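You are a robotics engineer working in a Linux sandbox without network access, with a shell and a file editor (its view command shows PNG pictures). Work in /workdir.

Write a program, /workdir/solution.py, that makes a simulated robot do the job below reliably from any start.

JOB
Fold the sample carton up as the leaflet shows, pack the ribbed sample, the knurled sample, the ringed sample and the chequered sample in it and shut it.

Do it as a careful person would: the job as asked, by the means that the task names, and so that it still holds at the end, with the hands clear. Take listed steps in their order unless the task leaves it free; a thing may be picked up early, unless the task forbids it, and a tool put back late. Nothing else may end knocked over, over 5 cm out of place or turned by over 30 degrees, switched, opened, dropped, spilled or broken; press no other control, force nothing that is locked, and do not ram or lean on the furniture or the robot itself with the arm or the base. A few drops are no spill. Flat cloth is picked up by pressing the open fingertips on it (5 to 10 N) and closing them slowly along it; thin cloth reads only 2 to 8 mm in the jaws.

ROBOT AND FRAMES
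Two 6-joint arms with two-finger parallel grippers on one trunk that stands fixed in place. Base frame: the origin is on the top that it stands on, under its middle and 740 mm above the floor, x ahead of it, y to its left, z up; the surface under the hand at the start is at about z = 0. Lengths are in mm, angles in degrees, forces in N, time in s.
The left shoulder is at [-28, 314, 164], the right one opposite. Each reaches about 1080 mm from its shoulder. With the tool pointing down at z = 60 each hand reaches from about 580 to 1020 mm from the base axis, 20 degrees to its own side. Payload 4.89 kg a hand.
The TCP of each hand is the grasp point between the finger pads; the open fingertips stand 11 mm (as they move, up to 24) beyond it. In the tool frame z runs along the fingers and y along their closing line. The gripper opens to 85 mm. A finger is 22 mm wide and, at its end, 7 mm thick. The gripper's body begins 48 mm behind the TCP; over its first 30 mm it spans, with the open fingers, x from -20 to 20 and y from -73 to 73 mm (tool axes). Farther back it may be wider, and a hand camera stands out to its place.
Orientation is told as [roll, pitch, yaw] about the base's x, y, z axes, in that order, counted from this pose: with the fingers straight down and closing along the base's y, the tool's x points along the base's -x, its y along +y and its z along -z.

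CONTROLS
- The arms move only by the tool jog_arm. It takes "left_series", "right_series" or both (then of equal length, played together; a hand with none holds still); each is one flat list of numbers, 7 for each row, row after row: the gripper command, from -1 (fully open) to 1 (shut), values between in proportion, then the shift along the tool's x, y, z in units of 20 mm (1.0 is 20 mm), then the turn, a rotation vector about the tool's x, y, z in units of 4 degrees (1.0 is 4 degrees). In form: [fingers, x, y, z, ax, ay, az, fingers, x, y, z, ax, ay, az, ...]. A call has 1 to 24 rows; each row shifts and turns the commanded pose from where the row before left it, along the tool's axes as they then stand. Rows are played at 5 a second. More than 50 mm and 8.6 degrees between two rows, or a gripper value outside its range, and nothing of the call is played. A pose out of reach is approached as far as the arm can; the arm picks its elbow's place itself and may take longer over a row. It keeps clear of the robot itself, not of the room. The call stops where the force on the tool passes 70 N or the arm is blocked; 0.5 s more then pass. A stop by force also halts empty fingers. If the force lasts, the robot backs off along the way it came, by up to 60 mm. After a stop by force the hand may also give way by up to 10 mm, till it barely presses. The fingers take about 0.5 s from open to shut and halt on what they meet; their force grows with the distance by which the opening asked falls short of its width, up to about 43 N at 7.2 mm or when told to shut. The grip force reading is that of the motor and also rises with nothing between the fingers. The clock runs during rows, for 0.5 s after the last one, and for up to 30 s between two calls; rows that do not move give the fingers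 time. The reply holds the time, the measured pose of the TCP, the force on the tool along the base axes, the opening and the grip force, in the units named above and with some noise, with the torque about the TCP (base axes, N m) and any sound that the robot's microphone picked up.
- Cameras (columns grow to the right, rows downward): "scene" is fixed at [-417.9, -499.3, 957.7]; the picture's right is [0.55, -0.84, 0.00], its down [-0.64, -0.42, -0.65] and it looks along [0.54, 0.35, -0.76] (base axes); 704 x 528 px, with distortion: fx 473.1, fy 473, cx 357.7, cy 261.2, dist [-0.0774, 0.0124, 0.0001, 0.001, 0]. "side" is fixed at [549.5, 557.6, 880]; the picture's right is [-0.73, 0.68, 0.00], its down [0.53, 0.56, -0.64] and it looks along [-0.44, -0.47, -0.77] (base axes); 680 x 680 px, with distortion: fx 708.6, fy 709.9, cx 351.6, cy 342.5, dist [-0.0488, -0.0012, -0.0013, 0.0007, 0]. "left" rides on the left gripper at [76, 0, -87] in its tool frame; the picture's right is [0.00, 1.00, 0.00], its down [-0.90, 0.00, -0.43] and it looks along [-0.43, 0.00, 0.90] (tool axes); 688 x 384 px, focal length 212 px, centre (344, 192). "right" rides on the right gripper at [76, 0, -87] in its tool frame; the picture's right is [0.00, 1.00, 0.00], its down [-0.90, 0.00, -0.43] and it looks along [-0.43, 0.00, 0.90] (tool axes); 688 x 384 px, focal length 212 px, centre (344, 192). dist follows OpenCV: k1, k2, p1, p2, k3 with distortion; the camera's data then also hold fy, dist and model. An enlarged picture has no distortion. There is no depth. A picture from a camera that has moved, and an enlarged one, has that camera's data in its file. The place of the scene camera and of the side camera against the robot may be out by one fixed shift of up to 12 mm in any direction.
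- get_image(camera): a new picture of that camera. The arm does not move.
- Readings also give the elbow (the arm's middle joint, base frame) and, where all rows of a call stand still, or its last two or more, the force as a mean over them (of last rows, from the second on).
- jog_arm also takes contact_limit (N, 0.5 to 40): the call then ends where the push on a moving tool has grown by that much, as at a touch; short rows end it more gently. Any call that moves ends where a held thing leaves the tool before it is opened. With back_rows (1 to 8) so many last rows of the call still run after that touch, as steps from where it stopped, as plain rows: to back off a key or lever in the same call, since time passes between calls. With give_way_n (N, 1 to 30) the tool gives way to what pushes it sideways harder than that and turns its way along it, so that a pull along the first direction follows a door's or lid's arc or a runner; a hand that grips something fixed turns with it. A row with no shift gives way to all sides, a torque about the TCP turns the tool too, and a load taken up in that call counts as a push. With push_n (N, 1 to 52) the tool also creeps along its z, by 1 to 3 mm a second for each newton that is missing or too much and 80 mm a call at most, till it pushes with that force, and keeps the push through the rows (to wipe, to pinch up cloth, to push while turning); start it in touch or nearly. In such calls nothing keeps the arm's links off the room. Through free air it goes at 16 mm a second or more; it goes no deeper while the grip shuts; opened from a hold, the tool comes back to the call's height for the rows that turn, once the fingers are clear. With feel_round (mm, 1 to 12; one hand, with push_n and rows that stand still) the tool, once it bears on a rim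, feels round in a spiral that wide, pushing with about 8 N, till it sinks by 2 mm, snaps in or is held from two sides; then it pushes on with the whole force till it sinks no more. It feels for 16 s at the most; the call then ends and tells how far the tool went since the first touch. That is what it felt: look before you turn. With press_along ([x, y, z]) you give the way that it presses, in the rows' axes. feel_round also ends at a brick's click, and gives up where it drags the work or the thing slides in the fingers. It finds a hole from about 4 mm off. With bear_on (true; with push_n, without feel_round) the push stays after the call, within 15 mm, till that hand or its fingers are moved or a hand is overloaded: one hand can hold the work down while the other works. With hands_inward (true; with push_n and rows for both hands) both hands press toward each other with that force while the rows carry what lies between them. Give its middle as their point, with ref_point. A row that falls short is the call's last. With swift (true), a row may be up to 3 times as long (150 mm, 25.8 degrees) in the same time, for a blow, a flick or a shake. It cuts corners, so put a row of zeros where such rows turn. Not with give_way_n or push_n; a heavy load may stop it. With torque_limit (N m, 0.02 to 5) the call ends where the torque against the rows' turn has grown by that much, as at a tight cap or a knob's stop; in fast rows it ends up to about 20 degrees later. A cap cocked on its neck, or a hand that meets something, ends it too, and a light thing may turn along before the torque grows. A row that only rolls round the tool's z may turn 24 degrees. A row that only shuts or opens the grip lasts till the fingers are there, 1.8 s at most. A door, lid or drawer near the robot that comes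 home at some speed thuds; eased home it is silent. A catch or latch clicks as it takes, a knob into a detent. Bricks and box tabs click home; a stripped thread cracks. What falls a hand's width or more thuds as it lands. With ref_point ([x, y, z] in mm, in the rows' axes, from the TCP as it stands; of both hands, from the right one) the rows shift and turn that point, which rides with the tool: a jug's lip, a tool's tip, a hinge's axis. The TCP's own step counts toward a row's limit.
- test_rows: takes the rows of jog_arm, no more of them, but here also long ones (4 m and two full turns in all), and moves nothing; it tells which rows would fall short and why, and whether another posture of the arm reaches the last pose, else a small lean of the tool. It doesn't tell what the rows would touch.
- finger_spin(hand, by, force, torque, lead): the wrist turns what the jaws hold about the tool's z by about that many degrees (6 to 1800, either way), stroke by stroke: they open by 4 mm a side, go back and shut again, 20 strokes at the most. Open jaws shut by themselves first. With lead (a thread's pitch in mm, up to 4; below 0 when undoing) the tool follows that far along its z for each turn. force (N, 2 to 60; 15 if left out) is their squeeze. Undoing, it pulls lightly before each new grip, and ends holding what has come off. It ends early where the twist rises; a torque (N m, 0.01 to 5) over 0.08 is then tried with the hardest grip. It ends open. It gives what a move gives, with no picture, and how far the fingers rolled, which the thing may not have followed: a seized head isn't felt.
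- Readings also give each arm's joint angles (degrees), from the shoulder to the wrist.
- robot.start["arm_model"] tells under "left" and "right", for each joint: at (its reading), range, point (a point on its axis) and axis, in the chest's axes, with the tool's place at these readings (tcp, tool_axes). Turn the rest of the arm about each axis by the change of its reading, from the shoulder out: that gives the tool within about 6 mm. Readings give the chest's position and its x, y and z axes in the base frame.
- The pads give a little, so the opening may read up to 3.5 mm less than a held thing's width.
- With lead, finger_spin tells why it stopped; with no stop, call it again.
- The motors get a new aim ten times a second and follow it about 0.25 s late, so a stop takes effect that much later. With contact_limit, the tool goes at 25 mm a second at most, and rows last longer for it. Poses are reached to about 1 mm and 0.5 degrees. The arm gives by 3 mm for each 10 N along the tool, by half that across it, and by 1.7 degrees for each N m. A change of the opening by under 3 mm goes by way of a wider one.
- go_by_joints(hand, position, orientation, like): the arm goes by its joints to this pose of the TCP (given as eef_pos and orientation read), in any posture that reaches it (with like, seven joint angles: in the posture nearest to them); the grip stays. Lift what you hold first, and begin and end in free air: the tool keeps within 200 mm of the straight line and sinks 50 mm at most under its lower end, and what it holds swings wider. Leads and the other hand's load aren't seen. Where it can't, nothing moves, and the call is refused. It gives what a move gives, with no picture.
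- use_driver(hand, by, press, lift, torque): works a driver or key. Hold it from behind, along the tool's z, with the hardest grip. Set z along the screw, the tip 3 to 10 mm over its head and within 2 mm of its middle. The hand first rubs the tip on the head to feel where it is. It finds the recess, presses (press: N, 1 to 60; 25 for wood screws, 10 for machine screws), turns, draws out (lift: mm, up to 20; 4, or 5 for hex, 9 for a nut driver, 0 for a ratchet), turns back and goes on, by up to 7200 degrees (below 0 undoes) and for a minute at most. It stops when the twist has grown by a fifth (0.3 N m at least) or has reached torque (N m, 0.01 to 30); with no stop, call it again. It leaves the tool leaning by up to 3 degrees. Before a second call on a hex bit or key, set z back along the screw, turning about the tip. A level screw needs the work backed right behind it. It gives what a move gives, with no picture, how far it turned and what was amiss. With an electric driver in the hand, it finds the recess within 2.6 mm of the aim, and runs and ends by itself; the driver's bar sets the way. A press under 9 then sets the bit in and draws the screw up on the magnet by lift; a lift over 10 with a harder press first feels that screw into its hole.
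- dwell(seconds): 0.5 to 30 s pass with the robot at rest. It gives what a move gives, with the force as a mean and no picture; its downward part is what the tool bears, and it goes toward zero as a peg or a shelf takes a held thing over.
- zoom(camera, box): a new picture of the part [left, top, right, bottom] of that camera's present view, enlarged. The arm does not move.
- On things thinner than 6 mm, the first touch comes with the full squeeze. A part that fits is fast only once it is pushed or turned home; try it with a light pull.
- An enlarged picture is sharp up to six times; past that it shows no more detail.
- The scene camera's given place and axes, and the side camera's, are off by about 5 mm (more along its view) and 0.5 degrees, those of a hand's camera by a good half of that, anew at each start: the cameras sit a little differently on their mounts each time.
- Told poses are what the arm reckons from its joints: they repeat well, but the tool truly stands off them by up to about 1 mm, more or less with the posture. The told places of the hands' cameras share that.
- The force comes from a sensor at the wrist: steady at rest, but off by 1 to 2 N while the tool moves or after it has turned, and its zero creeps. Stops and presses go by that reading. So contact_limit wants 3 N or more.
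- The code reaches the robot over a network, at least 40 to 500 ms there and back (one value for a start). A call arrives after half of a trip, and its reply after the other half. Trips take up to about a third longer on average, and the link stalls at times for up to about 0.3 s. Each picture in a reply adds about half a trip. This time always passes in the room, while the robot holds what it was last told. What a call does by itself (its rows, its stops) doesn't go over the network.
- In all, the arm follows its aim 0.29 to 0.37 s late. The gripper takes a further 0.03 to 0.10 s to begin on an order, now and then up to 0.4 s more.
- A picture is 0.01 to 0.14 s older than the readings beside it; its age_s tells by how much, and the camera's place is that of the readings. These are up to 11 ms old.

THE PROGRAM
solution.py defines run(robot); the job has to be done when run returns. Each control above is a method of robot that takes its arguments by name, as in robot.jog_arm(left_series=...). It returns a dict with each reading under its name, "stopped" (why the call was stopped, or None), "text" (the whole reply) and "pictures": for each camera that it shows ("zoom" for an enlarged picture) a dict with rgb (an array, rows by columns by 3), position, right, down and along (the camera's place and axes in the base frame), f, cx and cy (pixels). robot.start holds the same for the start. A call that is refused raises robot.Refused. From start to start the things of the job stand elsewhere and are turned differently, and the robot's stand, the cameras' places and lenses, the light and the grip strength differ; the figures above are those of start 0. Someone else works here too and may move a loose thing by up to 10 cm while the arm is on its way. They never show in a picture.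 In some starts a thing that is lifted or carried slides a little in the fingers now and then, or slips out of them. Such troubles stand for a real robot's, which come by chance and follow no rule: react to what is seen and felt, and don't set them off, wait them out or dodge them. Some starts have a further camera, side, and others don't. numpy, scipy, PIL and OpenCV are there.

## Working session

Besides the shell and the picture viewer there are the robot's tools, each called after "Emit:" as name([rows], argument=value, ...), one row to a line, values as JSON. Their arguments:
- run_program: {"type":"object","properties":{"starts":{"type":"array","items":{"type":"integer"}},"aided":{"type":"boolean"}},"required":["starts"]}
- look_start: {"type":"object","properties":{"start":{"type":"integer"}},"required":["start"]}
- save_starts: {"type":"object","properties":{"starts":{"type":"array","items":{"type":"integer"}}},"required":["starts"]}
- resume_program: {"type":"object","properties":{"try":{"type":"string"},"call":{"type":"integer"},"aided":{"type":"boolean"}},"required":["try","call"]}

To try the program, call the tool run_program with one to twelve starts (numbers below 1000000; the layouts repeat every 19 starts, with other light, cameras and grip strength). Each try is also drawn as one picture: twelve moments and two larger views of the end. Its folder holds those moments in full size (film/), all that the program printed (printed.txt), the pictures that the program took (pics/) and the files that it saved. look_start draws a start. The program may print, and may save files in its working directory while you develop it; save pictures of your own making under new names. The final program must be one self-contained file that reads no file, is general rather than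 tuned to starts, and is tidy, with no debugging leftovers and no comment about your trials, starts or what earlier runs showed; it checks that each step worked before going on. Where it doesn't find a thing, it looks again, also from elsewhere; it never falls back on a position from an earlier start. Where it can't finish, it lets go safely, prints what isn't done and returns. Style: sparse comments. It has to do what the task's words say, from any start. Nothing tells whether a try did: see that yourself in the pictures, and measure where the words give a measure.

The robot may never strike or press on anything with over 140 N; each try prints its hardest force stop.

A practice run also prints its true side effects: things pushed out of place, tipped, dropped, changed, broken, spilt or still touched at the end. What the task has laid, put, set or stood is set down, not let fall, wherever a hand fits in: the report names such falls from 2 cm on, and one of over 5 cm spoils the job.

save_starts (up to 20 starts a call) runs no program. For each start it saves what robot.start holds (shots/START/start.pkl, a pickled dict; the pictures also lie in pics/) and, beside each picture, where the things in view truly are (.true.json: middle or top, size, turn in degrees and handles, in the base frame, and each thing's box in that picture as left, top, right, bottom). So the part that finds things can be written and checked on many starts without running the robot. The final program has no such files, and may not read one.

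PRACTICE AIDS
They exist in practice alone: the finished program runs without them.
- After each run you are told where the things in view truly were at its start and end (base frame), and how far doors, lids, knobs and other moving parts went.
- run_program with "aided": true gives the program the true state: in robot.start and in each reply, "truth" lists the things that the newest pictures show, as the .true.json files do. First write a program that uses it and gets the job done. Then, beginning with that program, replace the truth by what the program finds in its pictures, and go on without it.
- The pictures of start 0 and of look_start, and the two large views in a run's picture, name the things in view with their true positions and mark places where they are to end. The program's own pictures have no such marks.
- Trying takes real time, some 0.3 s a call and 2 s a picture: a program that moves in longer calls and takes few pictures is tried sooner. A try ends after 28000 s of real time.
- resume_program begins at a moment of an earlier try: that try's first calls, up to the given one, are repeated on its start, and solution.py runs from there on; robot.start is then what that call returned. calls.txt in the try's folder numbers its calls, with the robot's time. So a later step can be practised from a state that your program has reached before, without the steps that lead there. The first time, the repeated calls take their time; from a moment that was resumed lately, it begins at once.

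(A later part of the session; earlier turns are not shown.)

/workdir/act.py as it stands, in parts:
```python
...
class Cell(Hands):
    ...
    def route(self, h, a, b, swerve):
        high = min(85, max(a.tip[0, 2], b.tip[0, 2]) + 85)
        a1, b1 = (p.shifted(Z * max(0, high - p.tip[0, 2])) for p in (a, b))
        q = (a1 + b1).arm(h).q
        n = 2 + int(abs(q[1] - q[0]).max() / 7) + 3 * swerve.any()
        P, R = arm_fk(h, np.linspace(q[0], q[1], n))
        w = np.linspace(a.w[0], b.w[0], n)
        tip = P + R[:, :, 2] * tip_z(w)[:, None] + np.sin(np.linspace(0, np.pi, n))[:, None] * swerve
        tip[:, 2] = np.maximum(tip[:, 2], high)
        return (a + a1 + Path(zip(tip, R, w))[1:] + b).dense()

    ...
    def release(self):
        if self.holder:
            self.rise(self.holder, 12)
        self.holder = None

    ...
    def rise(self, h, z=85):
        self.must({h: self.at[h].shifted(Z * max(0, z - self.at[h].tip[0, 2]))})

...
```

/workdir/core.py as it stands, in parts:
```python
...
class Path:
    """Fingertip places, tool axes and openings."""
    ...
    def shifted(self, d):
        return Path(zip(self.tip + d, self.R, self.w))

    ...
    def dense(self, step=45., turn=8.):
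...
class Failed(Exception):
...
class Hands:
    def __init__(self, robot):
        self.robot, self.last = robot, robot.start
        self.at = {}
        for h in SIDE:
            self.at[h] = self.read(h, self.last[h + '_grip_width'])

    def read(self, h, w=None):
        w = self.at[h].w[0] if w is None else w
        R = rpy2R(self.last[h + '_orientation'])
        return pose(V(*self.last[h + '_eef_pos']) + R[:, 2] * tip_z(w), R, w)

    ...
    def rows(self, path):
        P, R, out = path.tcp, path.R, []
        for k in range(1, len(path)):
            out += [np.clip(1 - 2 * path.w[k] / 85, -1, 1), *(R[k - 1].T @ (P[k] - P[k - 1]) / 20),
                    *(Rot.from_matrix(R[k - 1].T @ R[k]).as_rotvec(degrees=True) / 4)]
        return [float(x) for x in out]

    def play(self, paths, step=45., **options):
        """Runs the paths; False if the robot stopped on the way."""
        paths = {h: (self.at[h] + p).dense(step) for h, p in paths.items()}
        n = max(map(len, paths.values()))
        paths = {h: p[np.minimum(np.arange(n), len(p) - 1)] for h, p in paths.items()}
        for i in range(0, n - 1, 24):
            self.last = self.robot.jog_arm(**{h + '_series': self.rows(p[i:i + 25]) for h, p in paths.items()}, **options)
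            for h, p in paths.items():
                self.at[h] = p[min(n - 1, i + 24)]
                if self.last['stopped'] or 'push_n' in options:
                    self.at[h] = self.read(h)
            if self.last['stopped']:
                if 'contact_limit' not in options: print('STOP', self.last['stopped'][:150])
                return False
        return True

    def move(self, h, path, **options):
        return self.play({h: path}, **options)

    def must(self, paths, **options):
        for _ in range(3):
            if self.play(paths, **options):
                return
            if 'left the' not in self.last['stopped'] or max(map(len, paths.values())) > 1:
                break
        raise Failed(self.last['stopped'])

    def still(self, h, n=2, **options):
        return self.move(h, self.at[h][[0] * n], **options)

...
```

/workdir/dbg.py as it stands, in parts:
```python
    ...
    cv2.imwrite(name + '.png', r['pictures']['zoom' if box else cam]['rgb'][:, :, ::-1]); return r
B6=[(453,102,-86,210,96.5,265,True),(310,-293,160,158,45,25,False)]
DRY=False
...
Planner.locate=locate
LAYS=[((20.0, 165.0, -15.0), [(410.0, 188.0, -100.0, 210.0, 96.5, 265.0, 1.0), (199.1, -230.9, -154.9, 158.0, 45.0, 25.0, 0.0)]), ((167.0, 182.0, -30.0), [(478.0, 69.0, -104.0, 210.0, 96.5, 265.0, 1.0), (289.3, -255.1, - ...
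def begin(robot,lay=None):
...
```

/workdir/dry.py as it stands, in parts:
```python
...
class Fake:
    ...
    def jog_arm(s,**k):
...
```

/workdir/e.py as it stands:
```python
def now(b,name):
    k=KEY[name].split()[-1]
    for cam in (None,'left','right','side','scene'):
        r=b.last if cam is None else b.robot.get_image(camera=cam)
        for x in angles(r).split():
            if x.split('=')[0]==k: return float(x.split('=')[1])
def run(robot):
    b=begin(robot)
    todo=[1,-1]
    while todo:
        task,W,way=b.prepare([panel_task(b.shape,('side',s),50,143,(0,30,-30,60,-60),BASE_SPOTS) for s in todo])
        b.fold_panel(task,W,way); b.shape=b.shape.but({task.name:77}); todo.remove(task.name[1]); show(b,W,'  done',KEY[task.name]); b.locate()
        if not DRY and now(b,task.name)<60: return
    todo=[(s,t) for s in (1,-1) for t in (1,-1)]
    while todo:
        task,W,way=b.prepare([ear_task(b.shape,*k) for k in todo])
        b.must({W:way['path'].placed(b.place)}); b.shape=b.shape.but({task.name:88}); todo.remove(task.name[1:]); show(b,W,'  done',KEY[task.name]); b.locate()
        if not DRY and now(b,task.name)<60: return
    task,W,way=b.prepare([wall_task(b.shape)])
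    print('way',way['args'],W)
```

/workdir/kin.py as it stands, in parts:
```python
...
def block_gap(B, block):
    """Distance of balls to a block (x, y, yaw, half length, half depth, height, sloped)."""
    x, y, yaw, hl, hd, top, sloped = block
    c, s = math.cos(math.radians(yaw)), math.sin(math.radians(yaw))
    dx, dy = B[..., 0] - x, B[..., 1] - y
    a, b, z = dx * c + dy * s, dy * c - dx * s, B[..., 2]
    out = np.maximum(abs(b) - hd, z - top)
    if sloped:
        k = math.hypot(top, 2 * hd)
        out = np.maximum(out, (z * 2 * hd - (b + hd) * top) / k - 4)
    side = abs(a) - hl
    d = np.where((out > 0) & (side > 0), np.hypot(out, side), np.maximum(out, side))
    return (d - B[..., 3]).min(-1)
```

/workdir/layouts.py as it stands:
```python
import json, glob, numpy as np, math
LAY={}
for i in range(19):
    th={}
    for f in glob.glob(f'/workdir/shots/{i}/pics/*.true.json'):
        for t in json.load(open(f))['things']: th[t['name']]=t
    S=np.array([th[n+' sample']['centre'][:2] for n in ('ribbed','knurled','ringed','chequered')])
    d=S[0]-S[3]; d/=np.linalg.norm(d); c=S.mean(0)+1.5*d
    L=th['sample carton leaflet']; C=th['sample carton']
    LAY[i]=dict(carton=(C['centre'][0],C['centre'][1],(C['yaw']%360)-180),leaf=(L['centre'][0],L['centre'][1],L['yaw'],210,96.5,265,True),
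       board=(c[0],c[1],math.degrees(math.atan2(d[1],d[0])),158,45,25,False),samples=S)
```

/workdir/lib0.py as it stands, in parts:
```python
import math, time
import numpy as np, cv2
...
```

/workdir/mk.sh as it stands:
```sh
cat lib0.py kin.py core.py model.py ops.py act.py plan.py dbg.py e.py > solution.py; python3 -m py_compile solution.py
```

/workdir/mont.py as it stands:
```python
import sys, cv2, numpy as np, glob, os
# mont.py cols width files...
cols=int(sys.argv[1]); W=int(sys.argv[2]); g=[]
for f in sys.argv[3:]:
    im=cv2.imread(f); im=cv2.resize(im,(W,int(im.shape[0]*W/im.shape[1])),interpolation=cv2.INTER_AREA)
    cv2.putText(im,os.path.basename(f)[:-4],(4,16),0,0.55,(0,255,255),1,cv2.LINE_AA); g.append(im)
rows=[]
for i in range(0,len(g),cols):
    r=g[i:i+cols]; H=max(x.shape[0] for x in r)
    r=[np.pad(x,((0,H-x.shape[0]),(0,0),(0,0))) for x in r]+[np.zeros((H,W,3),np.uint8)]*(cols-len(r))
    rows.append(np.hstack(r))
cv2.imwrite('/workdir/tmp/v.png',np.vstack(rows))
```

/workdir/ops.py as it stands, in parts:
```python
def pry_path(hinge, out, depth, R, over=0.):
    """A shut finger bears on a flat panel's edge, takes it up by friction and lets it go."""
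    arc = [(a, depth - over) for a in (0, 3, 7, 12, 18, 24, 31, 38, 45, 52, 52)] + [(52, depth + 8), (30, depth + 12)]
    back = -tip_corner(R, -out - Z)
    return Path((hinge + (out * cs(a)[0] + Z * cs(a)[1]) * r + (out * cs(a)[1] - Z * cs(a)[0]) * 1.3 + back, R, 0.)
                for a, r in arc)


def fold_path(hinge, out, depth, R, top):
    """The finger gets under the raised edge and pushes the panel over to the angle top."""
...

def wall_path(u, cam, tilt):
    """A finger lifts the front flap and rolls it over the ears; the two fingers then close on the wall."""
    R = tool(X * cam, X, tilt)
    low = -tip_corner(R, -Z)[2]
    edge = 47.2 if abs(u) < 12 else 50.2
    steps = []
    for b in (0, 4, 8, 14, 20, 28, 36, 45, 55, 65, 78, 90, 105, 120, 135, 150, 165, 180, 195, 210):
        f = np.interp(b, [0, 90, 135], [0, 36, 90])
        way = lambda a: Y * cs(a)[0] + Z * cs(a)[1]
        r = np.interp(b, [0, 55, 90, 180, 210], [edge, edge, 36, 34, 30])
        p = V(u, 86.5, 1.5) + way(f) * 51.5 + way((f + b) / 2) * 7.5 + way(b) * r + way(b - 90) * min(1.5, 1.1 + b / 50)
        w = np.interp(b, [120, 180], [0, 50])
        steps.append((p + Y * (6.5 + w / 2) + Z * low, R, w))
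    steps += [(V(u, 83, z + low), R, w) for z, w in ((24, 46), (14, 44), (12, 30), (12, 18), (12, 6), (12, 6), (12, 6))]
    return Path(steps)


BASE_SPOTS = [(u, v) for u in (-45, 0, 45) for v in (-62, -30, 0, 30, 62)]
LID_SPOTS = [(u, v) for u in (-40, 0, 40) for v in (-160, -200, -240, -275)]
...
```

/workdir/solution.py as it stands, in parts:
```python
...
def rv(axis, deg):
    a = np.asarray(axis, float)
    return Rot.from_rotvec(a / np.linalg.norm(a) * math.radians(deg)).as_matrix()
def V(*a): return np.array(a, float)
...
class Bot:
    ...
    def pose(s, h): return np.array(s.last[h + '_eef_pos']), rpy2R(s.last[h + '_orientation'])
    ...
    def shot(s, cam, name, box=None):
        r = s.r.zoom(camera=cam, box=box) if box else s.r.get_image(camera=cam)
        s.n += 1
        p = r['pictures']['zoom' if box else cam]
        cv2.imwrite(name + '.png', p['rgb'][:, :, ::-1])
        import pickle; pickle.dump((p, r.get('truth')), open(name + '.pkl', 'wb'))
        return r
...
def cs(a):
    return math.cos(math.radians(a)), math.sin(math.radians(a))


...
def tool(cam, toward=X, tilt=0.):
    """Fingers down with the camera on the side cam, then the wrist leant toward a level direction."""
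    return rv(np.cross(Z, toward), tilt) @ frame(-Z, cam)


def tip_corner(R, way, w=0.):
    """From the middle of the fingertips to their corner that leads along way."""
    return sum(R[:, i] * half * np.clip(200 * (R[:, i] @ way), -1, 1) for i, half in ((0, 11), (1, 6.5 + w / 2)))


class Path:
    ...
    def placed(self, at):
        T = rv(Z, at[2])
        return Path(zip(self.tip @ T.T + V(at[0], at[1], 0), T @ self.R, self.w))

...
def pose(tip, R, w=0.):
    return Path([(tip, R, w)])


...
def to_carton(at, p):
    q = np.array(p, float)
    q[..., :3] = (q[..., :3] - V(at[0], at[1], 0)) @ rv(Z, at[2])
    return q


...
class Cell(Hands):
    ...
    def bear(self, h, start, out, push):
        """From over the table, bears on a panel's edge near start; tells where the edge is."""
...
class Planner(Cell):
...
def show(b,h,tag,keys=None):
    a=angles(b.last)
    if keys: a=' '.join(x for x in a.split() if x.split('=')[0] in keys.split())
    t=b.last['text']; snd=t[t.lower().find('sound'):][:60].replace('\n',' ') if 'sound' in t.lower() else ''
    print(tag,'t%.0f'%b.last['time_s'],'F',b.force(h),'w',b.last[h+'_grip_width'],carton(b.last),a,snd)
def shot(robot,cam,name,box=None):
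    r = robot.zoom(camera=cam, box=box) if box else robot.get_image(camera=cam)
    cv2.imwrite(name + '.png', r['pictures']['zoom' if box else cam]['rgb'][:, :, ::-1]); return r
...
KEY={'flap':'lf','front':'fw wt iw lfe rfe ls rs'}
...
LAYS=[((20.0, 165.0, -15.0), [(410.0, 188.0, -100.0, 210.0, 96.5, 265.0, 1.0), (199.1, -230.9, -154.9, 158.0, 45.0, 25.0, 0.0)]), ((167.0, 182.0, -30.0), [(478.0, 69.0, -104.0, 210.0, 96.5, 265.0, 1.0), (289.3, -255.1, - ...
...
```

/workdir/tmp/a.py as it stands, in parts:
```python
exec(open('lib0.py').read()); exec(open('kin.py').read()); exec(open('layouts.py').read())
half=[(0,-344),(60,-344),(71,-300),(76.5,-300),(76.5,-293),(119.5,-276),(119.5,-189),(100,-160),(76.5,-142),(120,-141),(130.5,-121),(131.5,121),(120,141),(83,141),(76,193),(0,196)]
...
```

```bash
cd /workdir && python3 - <<'E'
s=open('kin.py').read()
s=s.replace("""half depth, height, sloped).""","""half depth, height, run of its sloping front).""")
s=s.replace("top, sloped = block","top, run = block")
s=s.replace("""    if sloped:
        k = math.hypot(top, 2 * hd)
        out = np.maximum(out, (z * 2 * hd - (b + hd) * top) / k - 4)
""","""    out = np.maximum(out, (z * run - (b + hd) * top) / math.hypot(top, run))
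""")
open('kin.py','w').write(s)
s=open('dbg.py').read()
s=s.replace("265.0, 1.0)","270.0, 146.0)").replace("265,True)","270,146)")
open('dbg.py','w').write(s)
s=open('layouts.py').read().replace("265,True","270,146"); open('layouts.py','w').write(s)
E
sh mk.sh; export OMP_NUM_THREADS=1 OPENBLAS_NUM_THREADS=1; time python3 dry.py 1 | grep -E "plan|ROOM|way"
```

```text
plan ('side', 1) left [167. 182. -30.] cost 0 room 24 [] t 1
plan ('side', -1) left [167. 182. -30.] cost 15 room 24 [] t 42
plan ('ear', 1, -1) right [167. 182. -30.] cost 15 room 25 [] t 78
plan ('ear', 1, 1) left [167. 182. -30.] cost 0 room 20 [] t 101
plan ('ear', -1, -1) left [167. 182. -30.] cost 0 room 11 [] t 123
plan ('ear', -1, 1) right [207. 102. -30.] cost 15 room 14 ['left'] t 142
plan ('ear', -1, 1) right [207. 102. -30.] cost 0 room 14 [] t 155
plan front left [207. 102. -30.] cost 0 room 35 [] t 175
way (42, -1, 0) left
real	0m17.728s
user	0m17.381s
sys	0m0.309s
```

Emit:
run_program(starts=[1], aided=true)

```text
start 1: the program crashed; ended at 45 s after 18 calls; force stops 1, the hardest at 70 N; side effects: parcel is still touched; picture: runs/024_start1/film.png
truly, at the start (base frame, mm): sample carton middle [167.0, 182.0, 2.0], turned 150.0 degrees; ribbed sample middle [179.0, -278.0, 16.0], turned -75.0 degrees; sample carton inside top [166.0, 180.0, 3.0], turned 150.0 degrees; knurled sample middle [254.0, -263.0, 16.0], turned -80.0 degrees; ringed sample middle [328.0, -247.0, 16.0], turned -76.0 degrees; chequered sample middle [402.0, -231.0, 16.0], turned -80.0 degrees; sample carton leaflet middle [478.0, 69.0, 133.0], turned -104.0 degrees; sample carton left front ear middle [316.0, 227.0, 2.0], turned to -0.0 degrees (shut 90.0, open 0.0); sample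 carton left side middle [260.0, 129.0, 2.0], turned to -0.0 degrees (shut 90.0, open 0.0)
truly, at the end (base frame, mm): sample carton middle [167.0, 183.0, 2.0], turned 151.0 degrees; ribbed sample middle [179.0, -278.0, 16.0], turned -75.0 degrees; sample carton inside top [166.0, 181.0, 3.0], turned 151.0 degrees; knurled sample middle [254.0, -263.0, 16.0], turned -80.0 degrees; ringed sample middle [328.0, -247.0, 16.0], turned -76.0 degrees; chequered sample middle [402.0, -231.0, 16.0], turned -80.0 degrees; sample carton left side middle [243.0, 140.0, 27.0], turned to 78.0 degrees (shut 90.0, open 0.0); sample carton right back ear middle [19.0, 137.0, 2.0], turned to 0.4 degrees (shut 90.0, open 0.0); sample carton right side middle [73.0, 235.0, 2.0], turned to 0.2 degrees (shut 90.0, open 0.0); sample carton left back ear middle [189.0, 42.0, 26.0], turned to -0.8 degrees (shut 90.0, open 0.0); sample carton back wall middle [112.0, 85.0, 2.0], turned to 0.3 degrees (shut 90.0, open 0.0); sample carton left front ear middle [298.0, 238.0, 26.0], turned to -0.8 degrees (shut 90.0, open 0.0); sample carton front wall middle [222.0, 281.0, 2.0], turned to 0.1 degrees (shut 90.0, open 0.0); sample carton right lid wing middle [-26.0, 36.0, 2.0], turned to 0.0 degrees (shut 90.0, open 0.0); sample carton wall top middle [236.0, 306.0, 2.0], turned to -0.0 degrees (shut 90.0, open 0.0); sample carton right front ear middle [128.0, 333.0, 2.0], turned to 0.0 degrees (shut 90.0, open 0.0)
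truly, parts that move: sample carton left front ear turns from 90 (shut) to 0 (open) degrees: -0 at the start, -7 to -0 on the way, -0.8 at the end; sample carton left side turns from 90 (shut) to 0 (open) degrees: -0 at the start, -0 to 138 on the way, 78 at the end; sample carton left back ear turns from 90 (shut) to 0 (open) degrees: 0 at the start, -6.9 to 0.1 on the way, -0.8 at the end; sample carton front wall turns from 90 (shut) to 0 (open) degrees: -0 at the start, -0 to 0.1 on the way, 0.1 at the end; sample carton back wall turns from 90 (shut) to 0 (open) degrees: -0 at the start, -0 to 0.3 on the way, 0.3 at the end; sample carton wall top turns from 90 (shut) to 0 (open) degrees: -0 at the start, -0 to -0 on the way, -0 at the end; sample carton inner wall turns from 90 (shut) to 0 (open) degrees: -0 at the start, -0 to -0 on the way, -0 at the end; sample carton left lid wing turns from 90 (shut) to 0 (open) degrees: 0 at the start, 0 to 0 on the way, 0 at the end
plan ('side', 1) left [167. 182. -30.] cost 0 room 24 [] t 1
  bear dz 0.4 True felt 14.2 is [0.1 1.5 1.9]
  pried t27 F [-0.2 -0.4 -0.1] w 0.0 ([167.0, 183.0, 1.0], 151.0, 0) ls=20 
  over t34 F [ 4.1 -3.6  4.2] w 0.0 ([167.0, 184.0, 1.0], 151.0, 0) ls=138 
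  done t36 F [-0.2  0.2 -0.5] w 0.0 ([167.0, 184.0, 1.0], 151.0, 0) ls=78 
  located [167. 184. -29.] off [0. 2. 1.]
plan ('side', -1) left [167. 184. -29.] cost 15 room 24 [] t 36
STOP stopped in row 11 (right hand): the force on the tool passed its limit at 70 N (the readings are from after the stop); the commanded pose is now the m
Traceback (most recent call last):
  File "solution.py", line 829, in run
    task,W,way=b.prepare([panel_task(b.shape,('side',s),50,143,(0,30,-30,60,-60),BASE_SPOTS) for s in todo])
               ~~~~~~~~~^^^^^^^^^^^^^^^^^^^^^^^^^^^^^^^^^^^^^^^^^^^^^^^^^^^^^^^^^^^^^^^^^^^^^^^^^^^^^^^^^^^^
  File "solution.py", line 778, in prepare
    self.arrange(goals)
    ~~~~~~~~~~~~^^^^^^^
  File "solution.py", line 556, in arrange
    self.must({h: p[1:] + p[-1] for h, p in paths.items()})
    ~~~~~~~~~^^^^^^^^^^^^^^^^^^^^^^^^^^^^^^^^^^^^^^^^^^^^^^
  File "solution.py", line 313, in must
    raise Failed(self.last['stopped'])
<run_path>.Failed: stopped in row 11 (right hand): the force on the tool passed its limit at 70 N (the readings are from after the stop); the commanded pose is now the measured one
```

```bash
cd /workdir && ls runs/024_start1/ runs/024_start1/film; tail -5 runs/024_start1/calls.txt; python3 mont.py 2 700 $(ls runs/024_start1/film/* | tail -4)
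```

```text
runs/024_start1/:
calls.txt
film
film.png
pics
printed.txt
solution.py

runs/024_start1/film:
00_0s.png
01_8s.png
02_8s.png
03_14s.png
04_20s.png
05_27s.png
06_27s.png
07_33s.png
08_38s.png
09_45s.png
10_45s.png
11_45s.png
14 34.2 s jog_arm
15 36.3 s jog_arm
16 37.7 s jog_arm
17 42.1 s jog_arm
18 45.0 s jog_arm
```

View /workdir/tmp/v.png

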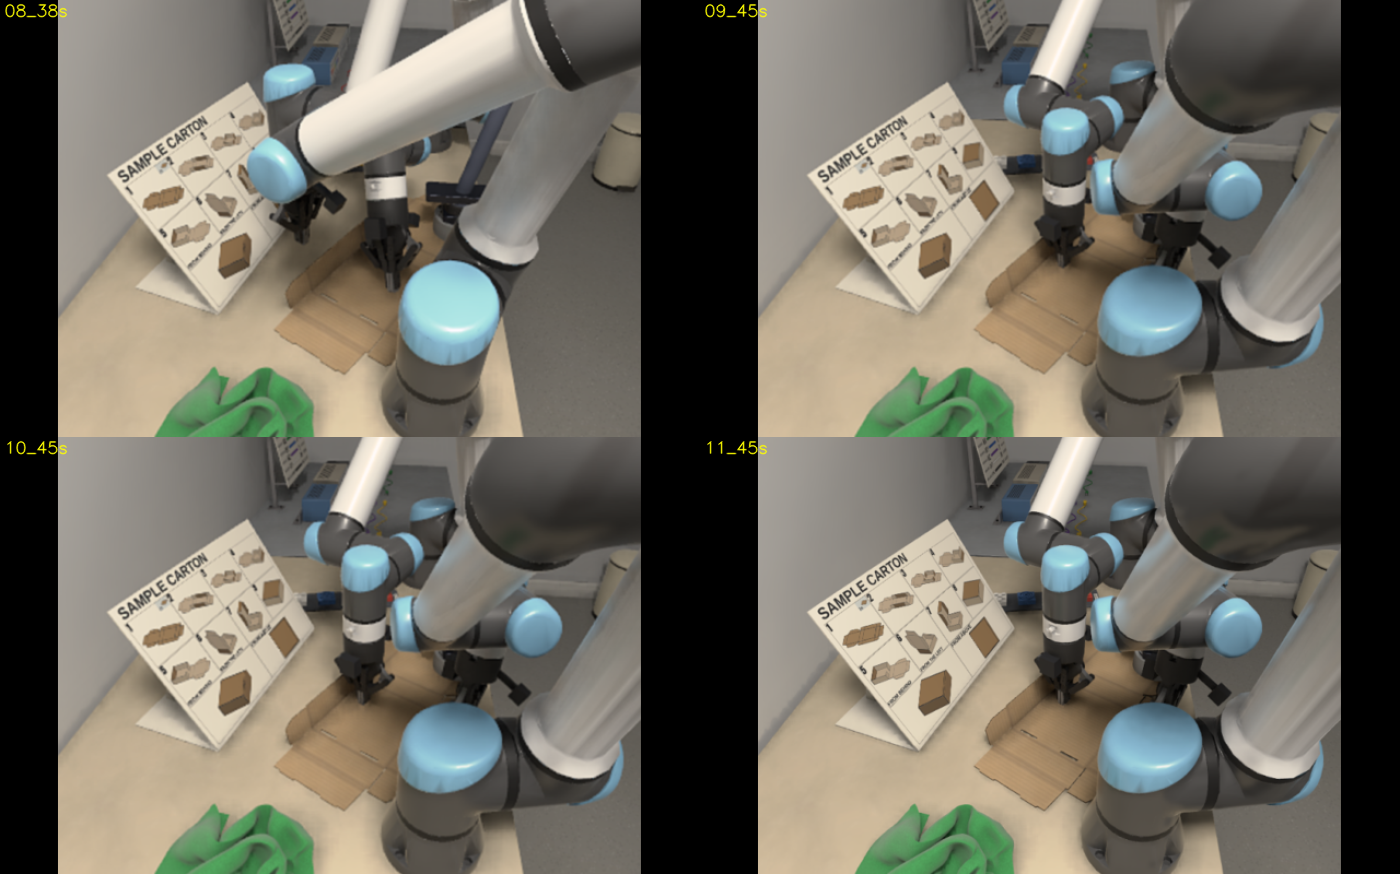

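```bash
cd /workdir && python3 - <<'E'
s=open('act.py').read()
s=s.replace("""            self.rise(self.holder, 12)
""","""            self.must({self.holder: self.at[self.holder].shifted(Z * 22)})
            print('  released, off', (self.read(self.holder).tip - self.at[self.holder].tip)[0])
            self.at[self.holder] = self.read(self.holder)
""")
s=s.replace("""        return (a + a1 + Path(zip(tip, R, w))[1:] + b).dense()""","""        near = b.shifted(Z * min(8, b1.tip[0, 2] - b.tip[0, 2]))
        return (a + a1 + Path(zip(tip, R, w))[1:] + near + b).dense()""")
open('act.py','w').write(s)
E
sh mk.sh
```

```text
(no output)
```

Emit:
run_program(starts=[1], aided=true)

```text
start 1: the program crashed; ended at 104 s after 36 calls; force stops 0; side effects: parcel lid is still touched; parcel right back ear is still touched; picture: runs/025_start1/film.png
truly, at the start (base frame, mm): sample carton middle [167.0, 182.0, 2.0], turned 150.0 degrees; ribbed sample middle [179.0, -278.0, 16.0], turned -75.0 degrees; sample carton inside top [166.0, 180.0, 3.0], turned 150.0 degrees; knurled sample middle [254.0, -263.0, 16.0], turned -80.0 degrees; ringed sample middle [328.0, -247.0, 16.0], turned -76.0 degrees; chequered sample middle [402.0, -231.0, 16.0], turned -80.0 degrees; sample carton leaflet middle [478.0, 69.0, 133.0], turned -104.0 degrees; sample carton left front ear middle [316.0, 227.0, 2.0], turned to -0.0 degrees (shut 90.0, open 0.0); sample carton left side middle [260.0, 129.0, 2.0], turned to -0.0 degrees (shut 90.0, open 0.0)
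truly, at the end (base frame, mm): sample carton middle [170.0, 185.0, 2.0], turned 151.0 degrees; ribbed sample middle [179.0, -278.0, 16.0], turned -75.0 degrees; sample carton inside top [169.0, 184.0, 3.0], turned 151.0 degrees; knurled sample middle [254.0, -263.0, 16.0], turned -80.0 degrees; ringed sample middle [328.0, -247.0, 16.0], turned -76.0 degrees; chequered sample middle [402.0, -231.0, 16.0], turned -80.0 degrees; sample carton right back ear middle [50.0, 125.0, 27.0], turned to 13.3 degrees (shut 90.0, open 0.0); sample carton left back ear middle [192.0, 45.0, 26.0], turned to -0.7 degrees (shut 90.0, open 0.0); sample carton back wall middle [116.0, 87.0, 2.0], turned to -0.2 degrees (shut 90.0, open 0.0); sample carton lid middle [64.0, -7.0, 1.0], turned to 0.3 degrees (shut 90.0, open 0.0); sample carton left lid wing middle [147.0, -57.0, 2.0], turned to 0.7 degrees (shut 90.0, open 0.0); sample carton right lid wing middle [-22.0, 37.0, 2.0], turned to 0.3 degrees (shut 90.0, open 0.0); sample carton right side middle [98.0, 225.0, 27.0], turned to 88.8 degrees (shut 90.0, open 0.0); sample carton left side middle [246.0, 143.0, 27.0], turned to 78.2 degrees (shut 90.0, open 0.0); sample carton lid flap middle [14.0, -96.0, 2.0], turned to 0.0 degrees (shut 90.0, open 0.0); sample carton right front ear middle [152.0, 323.0, 27.0], turned to -0.8 degrees (shut 90.0, open 0.0)
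truly, parts that move: sample carton left front ear turns from 90 (shut) to 0 (open) degrees: -0 at the start, -7.2 to 148.8 on the way, 84.6 at the end; sample carton left side turns from 90 (shut) to 0 (open) degrees: -0 at the start, -0 to 138.1 on the way, 78.2 at the end; sample carton left back ear turns from 90 (shut) to 0 (open) degrees: 0 at the start, -7.2 to 0.1 on the way, -0.7 at the end; sample carton front wall turns from 90 (shut) to 0 (open) degrees: -0 at the start, -0 to -0 on the way, 0 at the end; sample carton back wall turns from 90 (shut) to 0 (open) degrees: -0 at the start, -0.2 to 0.4 on the way, -0.2 at the end; sample carton wall top turns from 90 (shut) to 0 (open) degrees: -0 at the start, -0 to -0 on the way, -0 at the end; sample carton inner wall turns from 90 (shut) to 0 (open) degrees: -0 at the start, -0 to -0 on the way, -0 at the end; sample carton left lid wing turns from 90 (shut) to 0 (open) degrees: 0 at the start, 0 to 0.7 on the way, 0.7 at the end
plan ('side', 1) left [167. 182. -30.] cost 0 room 24 [] t 1
  bear dz -0.7 True felt 15.0 is [0.1 1.6 1.2]
  pried t28 F [0.1 0.2 0.1] w 0.0 ([167.0, 183.0, 1.0], 151.0, 0) ls=19 
  over t34 F [ 3.4 -4.1  4. ] w 0.0 ([167.0, 184.0, 1.0], 151.0, 0) ls=138 
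  done t37 F [-0.4  0.1 -0.9] w 0.0 ([167.0, 184.0, 1.0], 151.0, 0) ls=78 
  located [167. 184. -29.] off [0. 2. 1.]
plan ('side', -1) left [167. 184. -29.] cost 15 room 24 [] t 37
  released, off [ -0.3  -0.2 -17.1]
  bear dz -0.6 True felt 14.7 is [-0.2 -0.1 -1. ]
  pried t57 F [-0.3  0.4  0.6] w 0.0 ([169.0, 184.0, 1.0], 151.0, 0) rs=17 
  over t64 F [-2.8  1.6  6.2] w 0.0 ([170.0, 184.0, 1.0], 151.0, 0) rs=137 
  done t66 F [ 0.   0.2 -0.4] w 0.0 ([170.0, 185.0, 1.0], 151.0, 0) rs=78 
  located [170. 185. -29.] off [3. 1. 0.]
plan ('ear', 1, 1) left [170. 185. -29.] cost 0 room 19 [] t 66
  released, off [ -0.3   0.  -16.9]
  done t93 F [-1.3  0.9 -0.1] w 30.0 ([170.0, 185.0, 2.0], 151.0, 0) lfe=85 ls=78 
  located [170. 185. -29.] off [0. 0. 0.]
plan ('ear', -1, -1) left [170. 185. -29.] cost 15 room 11 [] t 93
STOP stopped in row 11 (left hand): the held thing left the tool; the commanded pose is now the measured one
Traceback (most recent call last):
  File "solution.py", line 838, in run
    b.must({W:way['path'].placed(b.place)}); b.shape=b.shape.but({task.name:88}); todo.remove(task.name[1:]); show(b,W,'  done',KEY[task.name]); b.locate()
    ~~~~~~^^^^^^^^^^^^^^^^^^^^^^^^^^^^^^^^^
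  File "solution.py", line 313, in must
    raise Failed(self.last['stopped'])
<run_path>.Failed: stopped in row 11 (left hand): the held thing left the tool; the commanded pose is now the measured one
```

```bash
cd /workdir && python3 - <<'E'
s=open('core.py').read()
a=s.index("    def play(self"); b=s.index("    def move(self")
s=s[:a]+'''    def play(self, paths, step=45., carrying=False, **options):
        """Runs the paths; False if the robot stopped on the way."""
        while True:
            paths = {h: (self.at[h] + p).dense(step) for h, p in paths.items()}
            n = max(map(len, paths.values()))
            paths = {h: p[np.minimum(np.arange(n), len(p) - 1)] for h, p in paths.items()}
            done = min(n - 1, 24)
            self.last = self.robot.jog_arm(**{h + '_series': self.rows(p[:25]) for h, p in paths.items()}, **options)
            stop = self.last['stopped']
            for h, p in paths.items():
                self.at[h] = p[done]
            if stop:
                row = re.search(r'row (\\d+)', stop)
                done = int(row[1]) if row else done
            if stop or 'push_n' in options:
                self.at.update({h: self.read(h, p.w[done]) for h, p in paths.items()})
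            if stop and (carrying or 'left the tool' not in stop):
                if 'contact_limit' not in options: print('STOP', stop[:150])
                return False
            if stop:
                print('  slip-stop', done)
                self.slips += 1
                if self.slips > 200:
                    raise Failed(stop)
                done -= 1
            elif done == n - 1:
                return True
            paths = {h: p[done + 1:] for h, p in paths.items()}

'''+s[b:]
a=s.index("    def must(self"); b=s.index("    def still(self")
s=s[:a]+'''    def must(self, paths, **options):
        if not self.play(paths, **options):
            raise Failed(self.last['stopped'])

'''+s[b:]
s=s.replace("        self.at = {}\n","        self.at, self.slips = {}, 0\n")
open('core.py','w').write(s)
s=open('lib0.py').read().replace("import math, time","import math, re, time"); open('lib0.py','w').write(s)
s=open('act.py').read()
s=s.replace("shifted(Z * 22)","shifted(Z * 30)").replace("""            print('  released, off', (self.read(self.holder).tip - self.at[self.holder].tip)[0])
""","")
open('act.py','w').write(s)
E
sh mk.sh; export OMP_NUM_THREADS=1 OPENBLAS_NUM_THREADS=1; (python3 dry.py 5 | grep -E "plan|ROOM|way") & (python3 dry.py 10 | grep -E "plan|ROOM|way" > tmp/o10); wait; cat tmp/o10
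```

```text
plan ('side', 1) left [175. 230.  -6.] cost 0 room 29 [] t 1
plan ('side', -1) right [235. 210.  -6.] cost 0 room 19 ['left'] t 36
plan ('side', -1) right [235. 210.  -6.] cost 0 room 19 [] t 48
plan ('ear', -1, -1) left [235. 210.  -6.] cost 0 room 30 [] t 81
plan ('ear', 1, 1) left [235. 210.  -6.] cost 0 room 16 [] t 104
plan ('ear', 1, -1) left [235. 210.  -6.] cost 0 room 23 [] t 120
plan ('ear', -1, 1) right [150. 220. -75.] cost 15 room 37 ['right', 'left'] t 139
plan ('ear', -1, 1) right [150. 220. -75.] cost 15 room 37 [] t 162
ROOM -1.6409034729003906
plan front left [150. 220. -75.] cost 15 room 25 [] t 201
way (-42, 1, 15) left
plan ('side', 1) right [ 80. 219.  -2.] cost 0 room 27 [] t 1
plan ('side', -1) left [ 60. 199.  -2.] cost 0 room 22 ['right'] t 40
plan ('side', -1) left [ 60. 199.  -2.] cost 0 room 22 [] t 51
plan ('ear', 1, -1) left [ 60. 199.  -2.] cost 30 room 24 [] t 82
plan ('ear', 1, 1) right [ 40. 159.  -2.] cost 34 room 17 ['right'] t 108
plan ('ear', 1, 1) right [ 40. 159.  -2.] cost 21 room 11 [] t 120
plan ('ear', -1, -1) left [ 50. 220.  -7.] cost 15 room 16 ['left', 'right'] t 142
plan ('ear', -1, -1) left [ 30. 220.  -7.] cost 0 room 16 ['right'] t 156
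ROOM 3.885730743408203
plan ('ear', -1, -1) left [ 30. 220.  -7.] cost 0 room 16 [] t 167
plan ('ear', -1, 1) right [ 70. 120. -24.] cost 0 room 9 ['left', 'right'] t 187
plan ('ear', -1, 1) right [ 90. 160. -75.] cost 0 room 26 ['left', 'right'] t 213
plan ('ear', -1, 1) right [ 90. 160. -75.] cost 0 room 26 [] t 244
ROOM -12.619102478027344Traceback (most recent call last):
  File "/workdir/dry.py", line 26, in <module>
    import os; f=Fake(int(sys.argv[1])); os.chdir('tmp'); S.run(f)
                                                          ~~~~~^^^
  File "/workdir/solution.py", line 845, in run
    task,W,way=b.prepare([ear_task(b.shape,*k) for k in todo])
               ~~~~~~~~~^^^^^^^^^^^^^^^^^^^^^^^^^^^^^^^^^^^^^^
  File "/workdir/solution.py", line 789, in prepare
    self.arrange(goals)
    ~~~~~~~~~~~~^^^^^^^
  File "/workdir/solution.py", line 564, in arrange
    raise Failed('no clear way for the arms')
solution.Failed: no clear way for the arms
```

Emit:
run_program(starts=[1,5], aided=true)

```text
start 1: the program ran to its end; ended at 196 s after 65 calls; force stops 0; side effects: parcel is still touched; picture: runs/026_start1/film.png
truly, at the start (base frame, mm): sample carton middle [167.0, 182.0, 2.0], turned 150.0 degrees; ribbed sample middle [179.0, -278.0, 16.0], turned -75.0 degrees; sample carton inside top [166.0, 180.0, 3.0], turned 150.0 degrees; knurled sample middle [254.0, -263.0, 16.0], turned -80.0 degrees; ringed sample middle [328.0, -247.0, 16.0], turned -76.0 degrees; chequered sample middle [402.0, -231.0, 16.0], turned -80.0 degrees; sample carton leaflet middle [478.0, 69.0, 133.0], turned -104.0 degrees; sample carton left front ear middle [316.0, 227.0, 2.0], turned to -0.0 degrees (shut 90.0, open 0.0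); sample carton left side middle [260.0, 129.0, 2.0], turned to -0.0 degrees (shut 90.0, open 0.0)
truly, at the end (base frame, mm): sample carton middle [207.0, 102.0, 1.0], turned 137.0 degrees; ribbed sample middle [179.0, -278.0, 16.0], turned -75.0 degrees; sample carton inside top [206.0, 101.0, 3.0], turned 137.0 degrees; knurled sample middle [254.0, -263.0, 16.0], turned -80.0 degrees; ringed sample middle [328.0, -247.0, 16.0], turned -76.0 degrees; sample carton inner wall middle [323.0, 226.0, 2.0], turned to 0.1 degrees (shut 90.0, open 0.0); sample carton right back ear middle [105.0, 79.0, 32.0], turned to 83.5 degrees (shut 90.0, open 0.0); sample carton back wall middle [130.0, 20.0, 2.0], turned to 0.3 degrees (shut 90.0, open 0.0); sample carton left back ear middle [191.0, -2.0, 32.0], turned to 83.1 degrees (shut 90.0, open 0.0); sample carton wall top middle [303.0, 205.0, 2.0], turned to -0.2 degrees (shut 90.0, open 0.0); sample carton right side middle [143.0, 162.0, 27.0], turned to 78.1 degrees (shut 90.0, open 0.0); sample carton left side middle [270.0, 43.0, 27.0], turned to 77.9 degrees (shut 90.0, open 0.0); sample carton front wall middle [284.0, 184.0, 2.0], turned to 0.1 degrees (shut 90.0, open 0.0); sample carton left front ear middle [308.0, 125.0, 33.0], turned to 84.2 degrees (shut 90.0, open 0.0); sample carton right front ear middle [223.0, 205.0, 33.0], turned to 84.8 degrees (shut 90.0, open 0.0); sample carton leaflet middle [478.0, 69.0, 133.0], turned -104.0 degrees
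truly, parts that move: sample carton left front ear turns from 90 (shut) to 0 (open) degrees: -0 at the start, -6.6 to 149 on the way, 84.2 at the end; sample carton left side turns from 90 (shut) to 0 (open) degrees: -0 at the start, -0 to 137.8 on the way, 77.9 at the end; sample carton left back ear turns from 90 (shut) to 0 (open) degrees: 0 at the start, -6.6 to 116 on the way, 83.1 at the end; sample carton front wall turns from 90 (shut) to 0 (open) degrees: -0 at the start, -0.2 to 0.4 on the way, 0.1 at the end; sample carton back wall turns from 90 (shut) to 0 (open) degrees: -0 at the start, -1.7 to 0.3 on the way, 0.3 at the end; sample carton wall top turns from 90 (shut) to 0 (open) degrees: -0 at the start, -0.8 to -0 on the way, -0.2 at the end; sample carton inner wall turns from 90 (shut) to 0 (open) degrees: -0 at the start, -0 to 1.1 on the way, 0.1 at the end; sample carton left lid wing turns from 90 (shut) to 0 (open) degrees: 0 at the start, 0 to 0.7 on the way, 0.7 at the end
plan ('side', 1) left [167. 182. -30.] cost 0 room 24 [] t 1
  bear dz -0.7 True felt 15.5 is [0.1 1.2 0.8]
  pried t28 F [-0.1 -0.1 -0.4] w 0.0 ([167.0, 183.0, 1.0], 151.0, 0) ls=19 
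  over t35 F [ 4.6 -3.1  4.3] w 0.0 ([167.0, 183.0, 1.0], 151.0, 0) ls=138 
  done t37 F [-0.1 -0.2 -0.6] w 0.0 ([167.0, 183.0, 1.0], 151.0, 0) ls=78 
  located [167. 183. -29.] off [0. 1. 1.]
plan ('side', -1) left [167. 183. -29.] cost 15 room 24 [] t 37
  bear dz -0.5 True felt 14.9 is [-0.4  0.3 -0.9]
  pried t57 F [-0.1  0.2  0.3] w 0.0 ([169.0, 184.0, 1.0], 151.0, 0) rs=16 
  over t64 F [-2.7  2.4  5.8] w 0.0 ([169.0, 184.0, 1.0], 151.0, 0) rs=137 
  done t66 F [ 0.6  0.6 -0.8] w 0.0 ([169.0, 184.0, 1.0], 151.0, 0) rs=78 
  located [169. 184. -29.] off [2. 1. 0.]
plan ('ear', 1, 1) left [169. 184. -29.] cost 0 room 18 [] t 66
  done t93 F [-1.1  1.  -0.4] w 30.0 ([169.0, 185.0, 2.0], 151.0, 0) lfe=85 ls=78 
  located [169. 185. -29.] off [0. 1. 0.]
plan ('ear', -1, -1) left [169. 185. -29.] cost 15 room 11 [] t 93
  done t112 F [-1.4  1.1 -0.1] w 30.0 ([170.0, 185.0, 2.0], 151.0, 0) rbe=84 rs=78 
  located [170. 185. -29.] off [1. 0. 0.]
plan ('ear', 1, -1) right [170. 185. -29.] cost 15 room 24 [] t 112
  done t132 F [ 0.1 -0.2  0.8] w 30.0 ([169.0, 189.0, 2.0], 149.0, 0) lbe=84 ls=78 
  located [169. 189. -31.] off [-1.  4. -2.]
plan ('ear', -1, 1) right [249. 129. -31.] cost 0 room 17 ['left'] t 132
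  slid {'left': array([-5.5,  4.9, 19.2])}
  located [223. 162. -41.] off [-26.  33. -10.]
plan ('ear', -1, 1) right [223. 122. -41.] cost 0 room 14 ['left'] t 150
  slid {'left': array([-1.5,  7.3, 16.1])}
  located [221. 132. -43.] off [-2. 10. -2.]
plan ('ear', -1, 1) left [201.  92. -43.] cost 0 room 14 ['right'] t 162
  slid {'right': array([ 3.2,  3.7, 14.5])}
  located [206. 101. -43.] off [5. 9. 0.]
plan ('ear', -1, 1) left [206. 101. -43.] cost 0 room 11 [] t 172
  done t190 F [-1.  -0.2  0.2] w 30.0 ([207.0, 102.0, 1.0], 137.0, 0) rfe=85 rs=78 
  located [207. 102. -43.] off [1. 1. 0.]
plan front left [207. 102. -43.] cost 0 room 26 [] t 190
way (42, -1, 0) left

start 5: the program crashed; ended at 193 s after 63 calls; force stops 0; side effects: none; picture: runs/026_start5/film.png
truly, at the start (base frame, mm): sample carton middle [175.0, 230.0, 2.0], turned 174.0 degrees; ribbed sample middle [70.0, -174.0, 16.0], turned -119.0 degrees; sample carton inside top [174.0, 228.0, 3.0], turned 174.0 degrees; knurled sample middle [135.0, -213.0, 16.0], turned -124.0 degrees; ringed sample middle [200.0, -253.0, 16.0], turned -120.0 degrees; chequered sample middle [264.0, -293.0, 16.0], turned -123.0 degrees; sample carton leaflet middle [480.0, 76.0, 133.0], turned -91.0 degrees; sample carton left side middle [281.0, 219.0, 2.0], turned to -0.0 degrees (shut 90.0, open 0.0); sample carton left back ear middle [270.0, 108.0, 2.0], turned to 0.0 degrees (shut 90.0, open 0.0); sample board middle [166.0, -232.0, 4.0], turned -122.0 degrees; sample carton left front ear middle [292.0, 331.0, 2.0], turned to -0.0 degrees (shut 90.0, open 0.0)
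truly, at the end (base frame, mm): sample carton middle [138.0, 238.0, 2.0], turned 125.0 degrees; ribbed sample middle [70.0, -174.0, 16.0], turned -119.0 degrees; sample carton inside top [136.0, 237.0, 3.0], turned 125.0 degrees; knurled sample middle [135.0, -213.0, 16.0], turned -124.0 degrees; ringed sample middle [200.0, -253.0, 16.0], turned -120.0 degrees; chequered sample middle [264.0, -293.0, 16.0], turned -123.0 degrees; sample carton left back ear middle [100.0, 141.0, 32.0], turned to 84.7 degrees (shut 90.0, open 0.0); sample carton left side middle [187.0, 167.0, 27.0], turned to 78.0 degrees (shut 90.0, open 0.0); sample carton left front ear middle [242.0, 239.0, 33.0], turned to 83.9 degrees (shut 90.0, open 0.0); sample carton back wall middle [45.0, 175.0, 2.0], turned to -0.0 degrees (shut 90.0, open 0.0); sample carton right back ear middle [33.0, 238.0, 32.0], turned to 83.8 degrees (shut 90.0, open 0.0); sample carton wall top middle [254.0, 318.0, 2.0], turned to -0.1 degrees (shut 90.0, open 0.0); sample carton inner wall middle [277.0, 334.0, 2.0], turned to 0.1 degrees (shut 90.0, open 0.0); sample carton front wall middle [230.0, 302.0, 2.0], turned to 0.0 degrees (shut 90.0, open 0.0); sample carton right side middle [89.0, 310.0, 27.0], turned to 78.7 degrees (shut 90.0, open 0.0); sample carton lid middle [-43.0, 114.0, 2.0], turned to -0.0 degrees (shut 90.0, open 0.0)
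truly, parts that move: sample carton left side turns from 90 (shut) to 0 (open) degrees: -0 at the start, -0 to 137.3 on the way, 78 at the end; sample carton left back ear turns from 90 (shut) to 0 (open) degrees: 0 at the start, -5.5 to 148.6 on the way, 84.7 at the end; sample carton left front ear turns from 90 (shut) to 0 (open) degrees: -0 at the start, -5.5 to 117.2 on the way, 83.9 at the end; sample carton back wall turns from 90 (shut) to 0 (open) degrees: -0 at the start, -0.7 to 0.3 on the way, -0 at the end; sample carton right back ear turns from 90 (shut) to 0 (open) degrees: 0 at the start, -7.4 to 147.2 on the way, 83.8 at the end; sample carton right side turns from 90 (shut) to 0 (open) degrees: -0 at the start, -0 to 138.2 on the way, 78.7 at the end; sample carton lid turns from 90 (shut) to 0 (open) degrees: 0 at the start, -0.2 to 0.6 on the way, -0 at the end; sample carton right lid wing turns from 90 (shut) to 0 (open) degrees: 0 at the start, 0 to 0.3 on the way, 0.3 at the end
an ('side', -1) right [227. 201.  -4.] cost 0 room 25 ['left'] t 42
  slid {'left': array([-5.8,  2. , 15.1])}
  located [223. 201.  -5.] off [-4.  0. -1.]
plan ('side', -1) right [223. 201.  -5.] cost 0 room 22 [] t 49
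  bear dz -0.9 True felt 14.5 is [ 4.8 -1.9 -0.2]
  pried t80 F [ 0.  -0.3  0.1] w 0.0 ([229.0, 200.0, 1.0], 176.0, 0) rs=18 
  over t87 F [-5.1  1.1  4.8] w 0.0 ([229.0, 199.0, 1.0], 176.0, 0) rs=138 
  done t90 F [ 0.2 -0.1 -0.6] w 0.0 ([229.0, 199.0, 1.0], 176.0, 0) rs=79 
  located [229. 199.  -4.] off [ 6. -2.  1.]
plan ('ear', -1, -1) left [229. 199.  -4.] cost 0 room 35 [] t 90
  done t115 F [ 0.5  0.4 -1.3] w 29.9 ([228.0, 200.0, 2.0], 176.0, 0) rbe=84 rs=79 
  located [228. 200.  -4.] off [-1.  1.  0.]
plan ('ear', 1, 1) left [228. 200.  -4.] cost 15 room 39 [] t 115
  done t138 F [ 0.8 -0.7 -1.5] w 29.9 ([227.0, 200.0, 2.0], 177.0, 0) lfe=84 ls=78 
  located [227. 200.  -3.] off [-1.  0.  1.]
plan ('ear', 1, -1) left [227. 200.  -3.] cost 0 room 30 [] t 138
  done t159 F [ 0.3  0.2 -0.8] w 29.9 ([227.0, 201.0, 2.0], 177.0, 0) lbe=85 ls=79 
  located [227. 201.  -3.] off [0. 1. 0.]
plan ('ear', -1, 1) right [150. 240. -75.] cost 15 room 22 ['left', 'right'] t 159
  slid {'left': array([1.8, 2.8, 6.6]), 'right': array([ 3.4, -5.4,  8.1])}
  located [144. 231. -42.] off [-6. -9. 33.]
plan ('ear', -1, 1) right [150. 240. -75.] cost 15 room 22 ['left', 'right'] t 178
  slid {'left': array([0.4, 6.3, 9.6]), 'right': array([ 2.5, -5.3,  7.7])}
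  located [138. 238. -55.] off [-12.  -2.  20.]
plan ('ear', -1, 1) right [130. 240. -75.] cost 34 room 15 ['right', 'left'] t 192
ROOM -12.916007995605469
Traceback (most recent call last):
  File "solution.py", line 845, in run
    task,W,way=b.prepare([ear_task(b.shape,*k) for k in todo])
               ~~~~~~~~~^^^^^^^^^^^^^^^^^^^^^^^^^^^^^^^^^^^^^^
  File "solution.py", line 782, in prepare
    self.slide(at, grips)
    ~~~~~~~~~~^^^^^^^^^^^
  File "solution.py", line 757, in slide
    self.arrange({h: g.placed(self.place).shifted(Z * 3) for h, g in grips.items()})
    ~~~~~~~~~~~~^^^^^^^^^^^^^^^^^^^^^^^^^^^^^^^^^^^^^^^^^^^^^^^^^^^^^^^^^^^^^^^^^^^^
  File "solution.py", line 564, in arrange
    raise Failed('no clear way for the arms')
<run_path>.Failed: no clear way for the arms
```

```bash
cd /workdir
python3 - <<'E'
s=open('ops.py').read()
a=s.index("def wall_path"); b=s.index("BASE_SPOTS = ")
s=s[:a]+'''def roll_path(u, R):
    """One finger rolls the upright front flap over the ears; the two fingers then close on the wall."""
    low = -tip_corner(R, -Z)[2]
    way = lambda a: Y * cs(a)[0] + Z * cs(a)[1]
    steps = []
    for b in range(90, 211, 12):
        p = V(u, 86.5, 53) + way(45 + b / 2) * 7.5 + way(b) * np.interp(b, [90, 180, 210], [36, 34, 30]) + way(b - 90) * 1.5
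        w = np.interp(b, [120, 180], [0, 50])
        steps.append((p + Y * (6.5 + w / 2) + Z * low, R, w))
    return Path(steps + [(V(u, 83, z + low), R, w) for z, w in ((28, 48), (20, 46), (14, 44), (12, 30), (12, 18), (12, 6))])


'''+s[b:]
open('ops.py','w').write(s)
E
cat > e.py <<'E'
def run(robot):
    b=Planner(robot); b.blocks=LAYS[1][1]; b.place=V(207,102,-43); b.holder='right'; W='left'
    b.at[W]=b.read(W,0.); print(to_carton(b.place,b.at['right'].tip),to_carton(b.place,b.at['left'].tip))
    u=42; R=tool(-X); hinge=V(u,86.5,1.5); K=KEY['front']
    R=tool(-X)
    args=hinge,Y,109.2,R
    b.must({W:b.at[W].shifted(Z*30)}); b.must({W:pry_path(*args)[0].shifted(Y*8+Z*4).placed(b.place)}); b.at[W]=b.read(W)
    d,over=b.bear(W,pry_path(*args).placed(b.place)[0],rv(Z,b.place[2])@Y,9)
    P=pry_path(*args,over).placed(b.place).shifted(d)
    b.must({W:P[:6]},step=14); show(b,W,'24',K)
    b.must({W:P[6:11]},step=14); show(b,W,'52',K)
    F=fold_path(*args,90).placed(b.place).shifted(d)
    b.must({W:P[11:]+F[0]}); show(b,W,'rel',K)
    b.must({W:F[1:9]},step=14); show(b,W,'90',K)
    P=roll_path(u,R).placed(b.place).shifted(d)
    for i in range(0,len(P),2):
        b.must({W:P[i:i+2]}); show(b,W,'r%d'%i,K)
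    b.still(W,3); show(b,W,'end',K); print(b.last['text'][-300:])
    shot(robot,'side','s'); shot(robot,'right','r')
    b.must({W:pose(b.at[W].tip[0],b.at[W].R[0],30)[[0,0,0]]}); b.rise(W,90); show(b,W,'up',K); shot(robot,'left','l')
E
sh mk.sh; python3 -c "
import solution as S, numpy as np
R=S.tool(-S.X); print(R, S.tool(S.Y))"
```

```text
[[-1.  0.  0.]
 [ 0.  1.  0.]
 [ 0.  0. -1.]] [[ 0.  1.  0.]
 [ 1.  0.  0.]
 [ 0.  0. -1.]]
```

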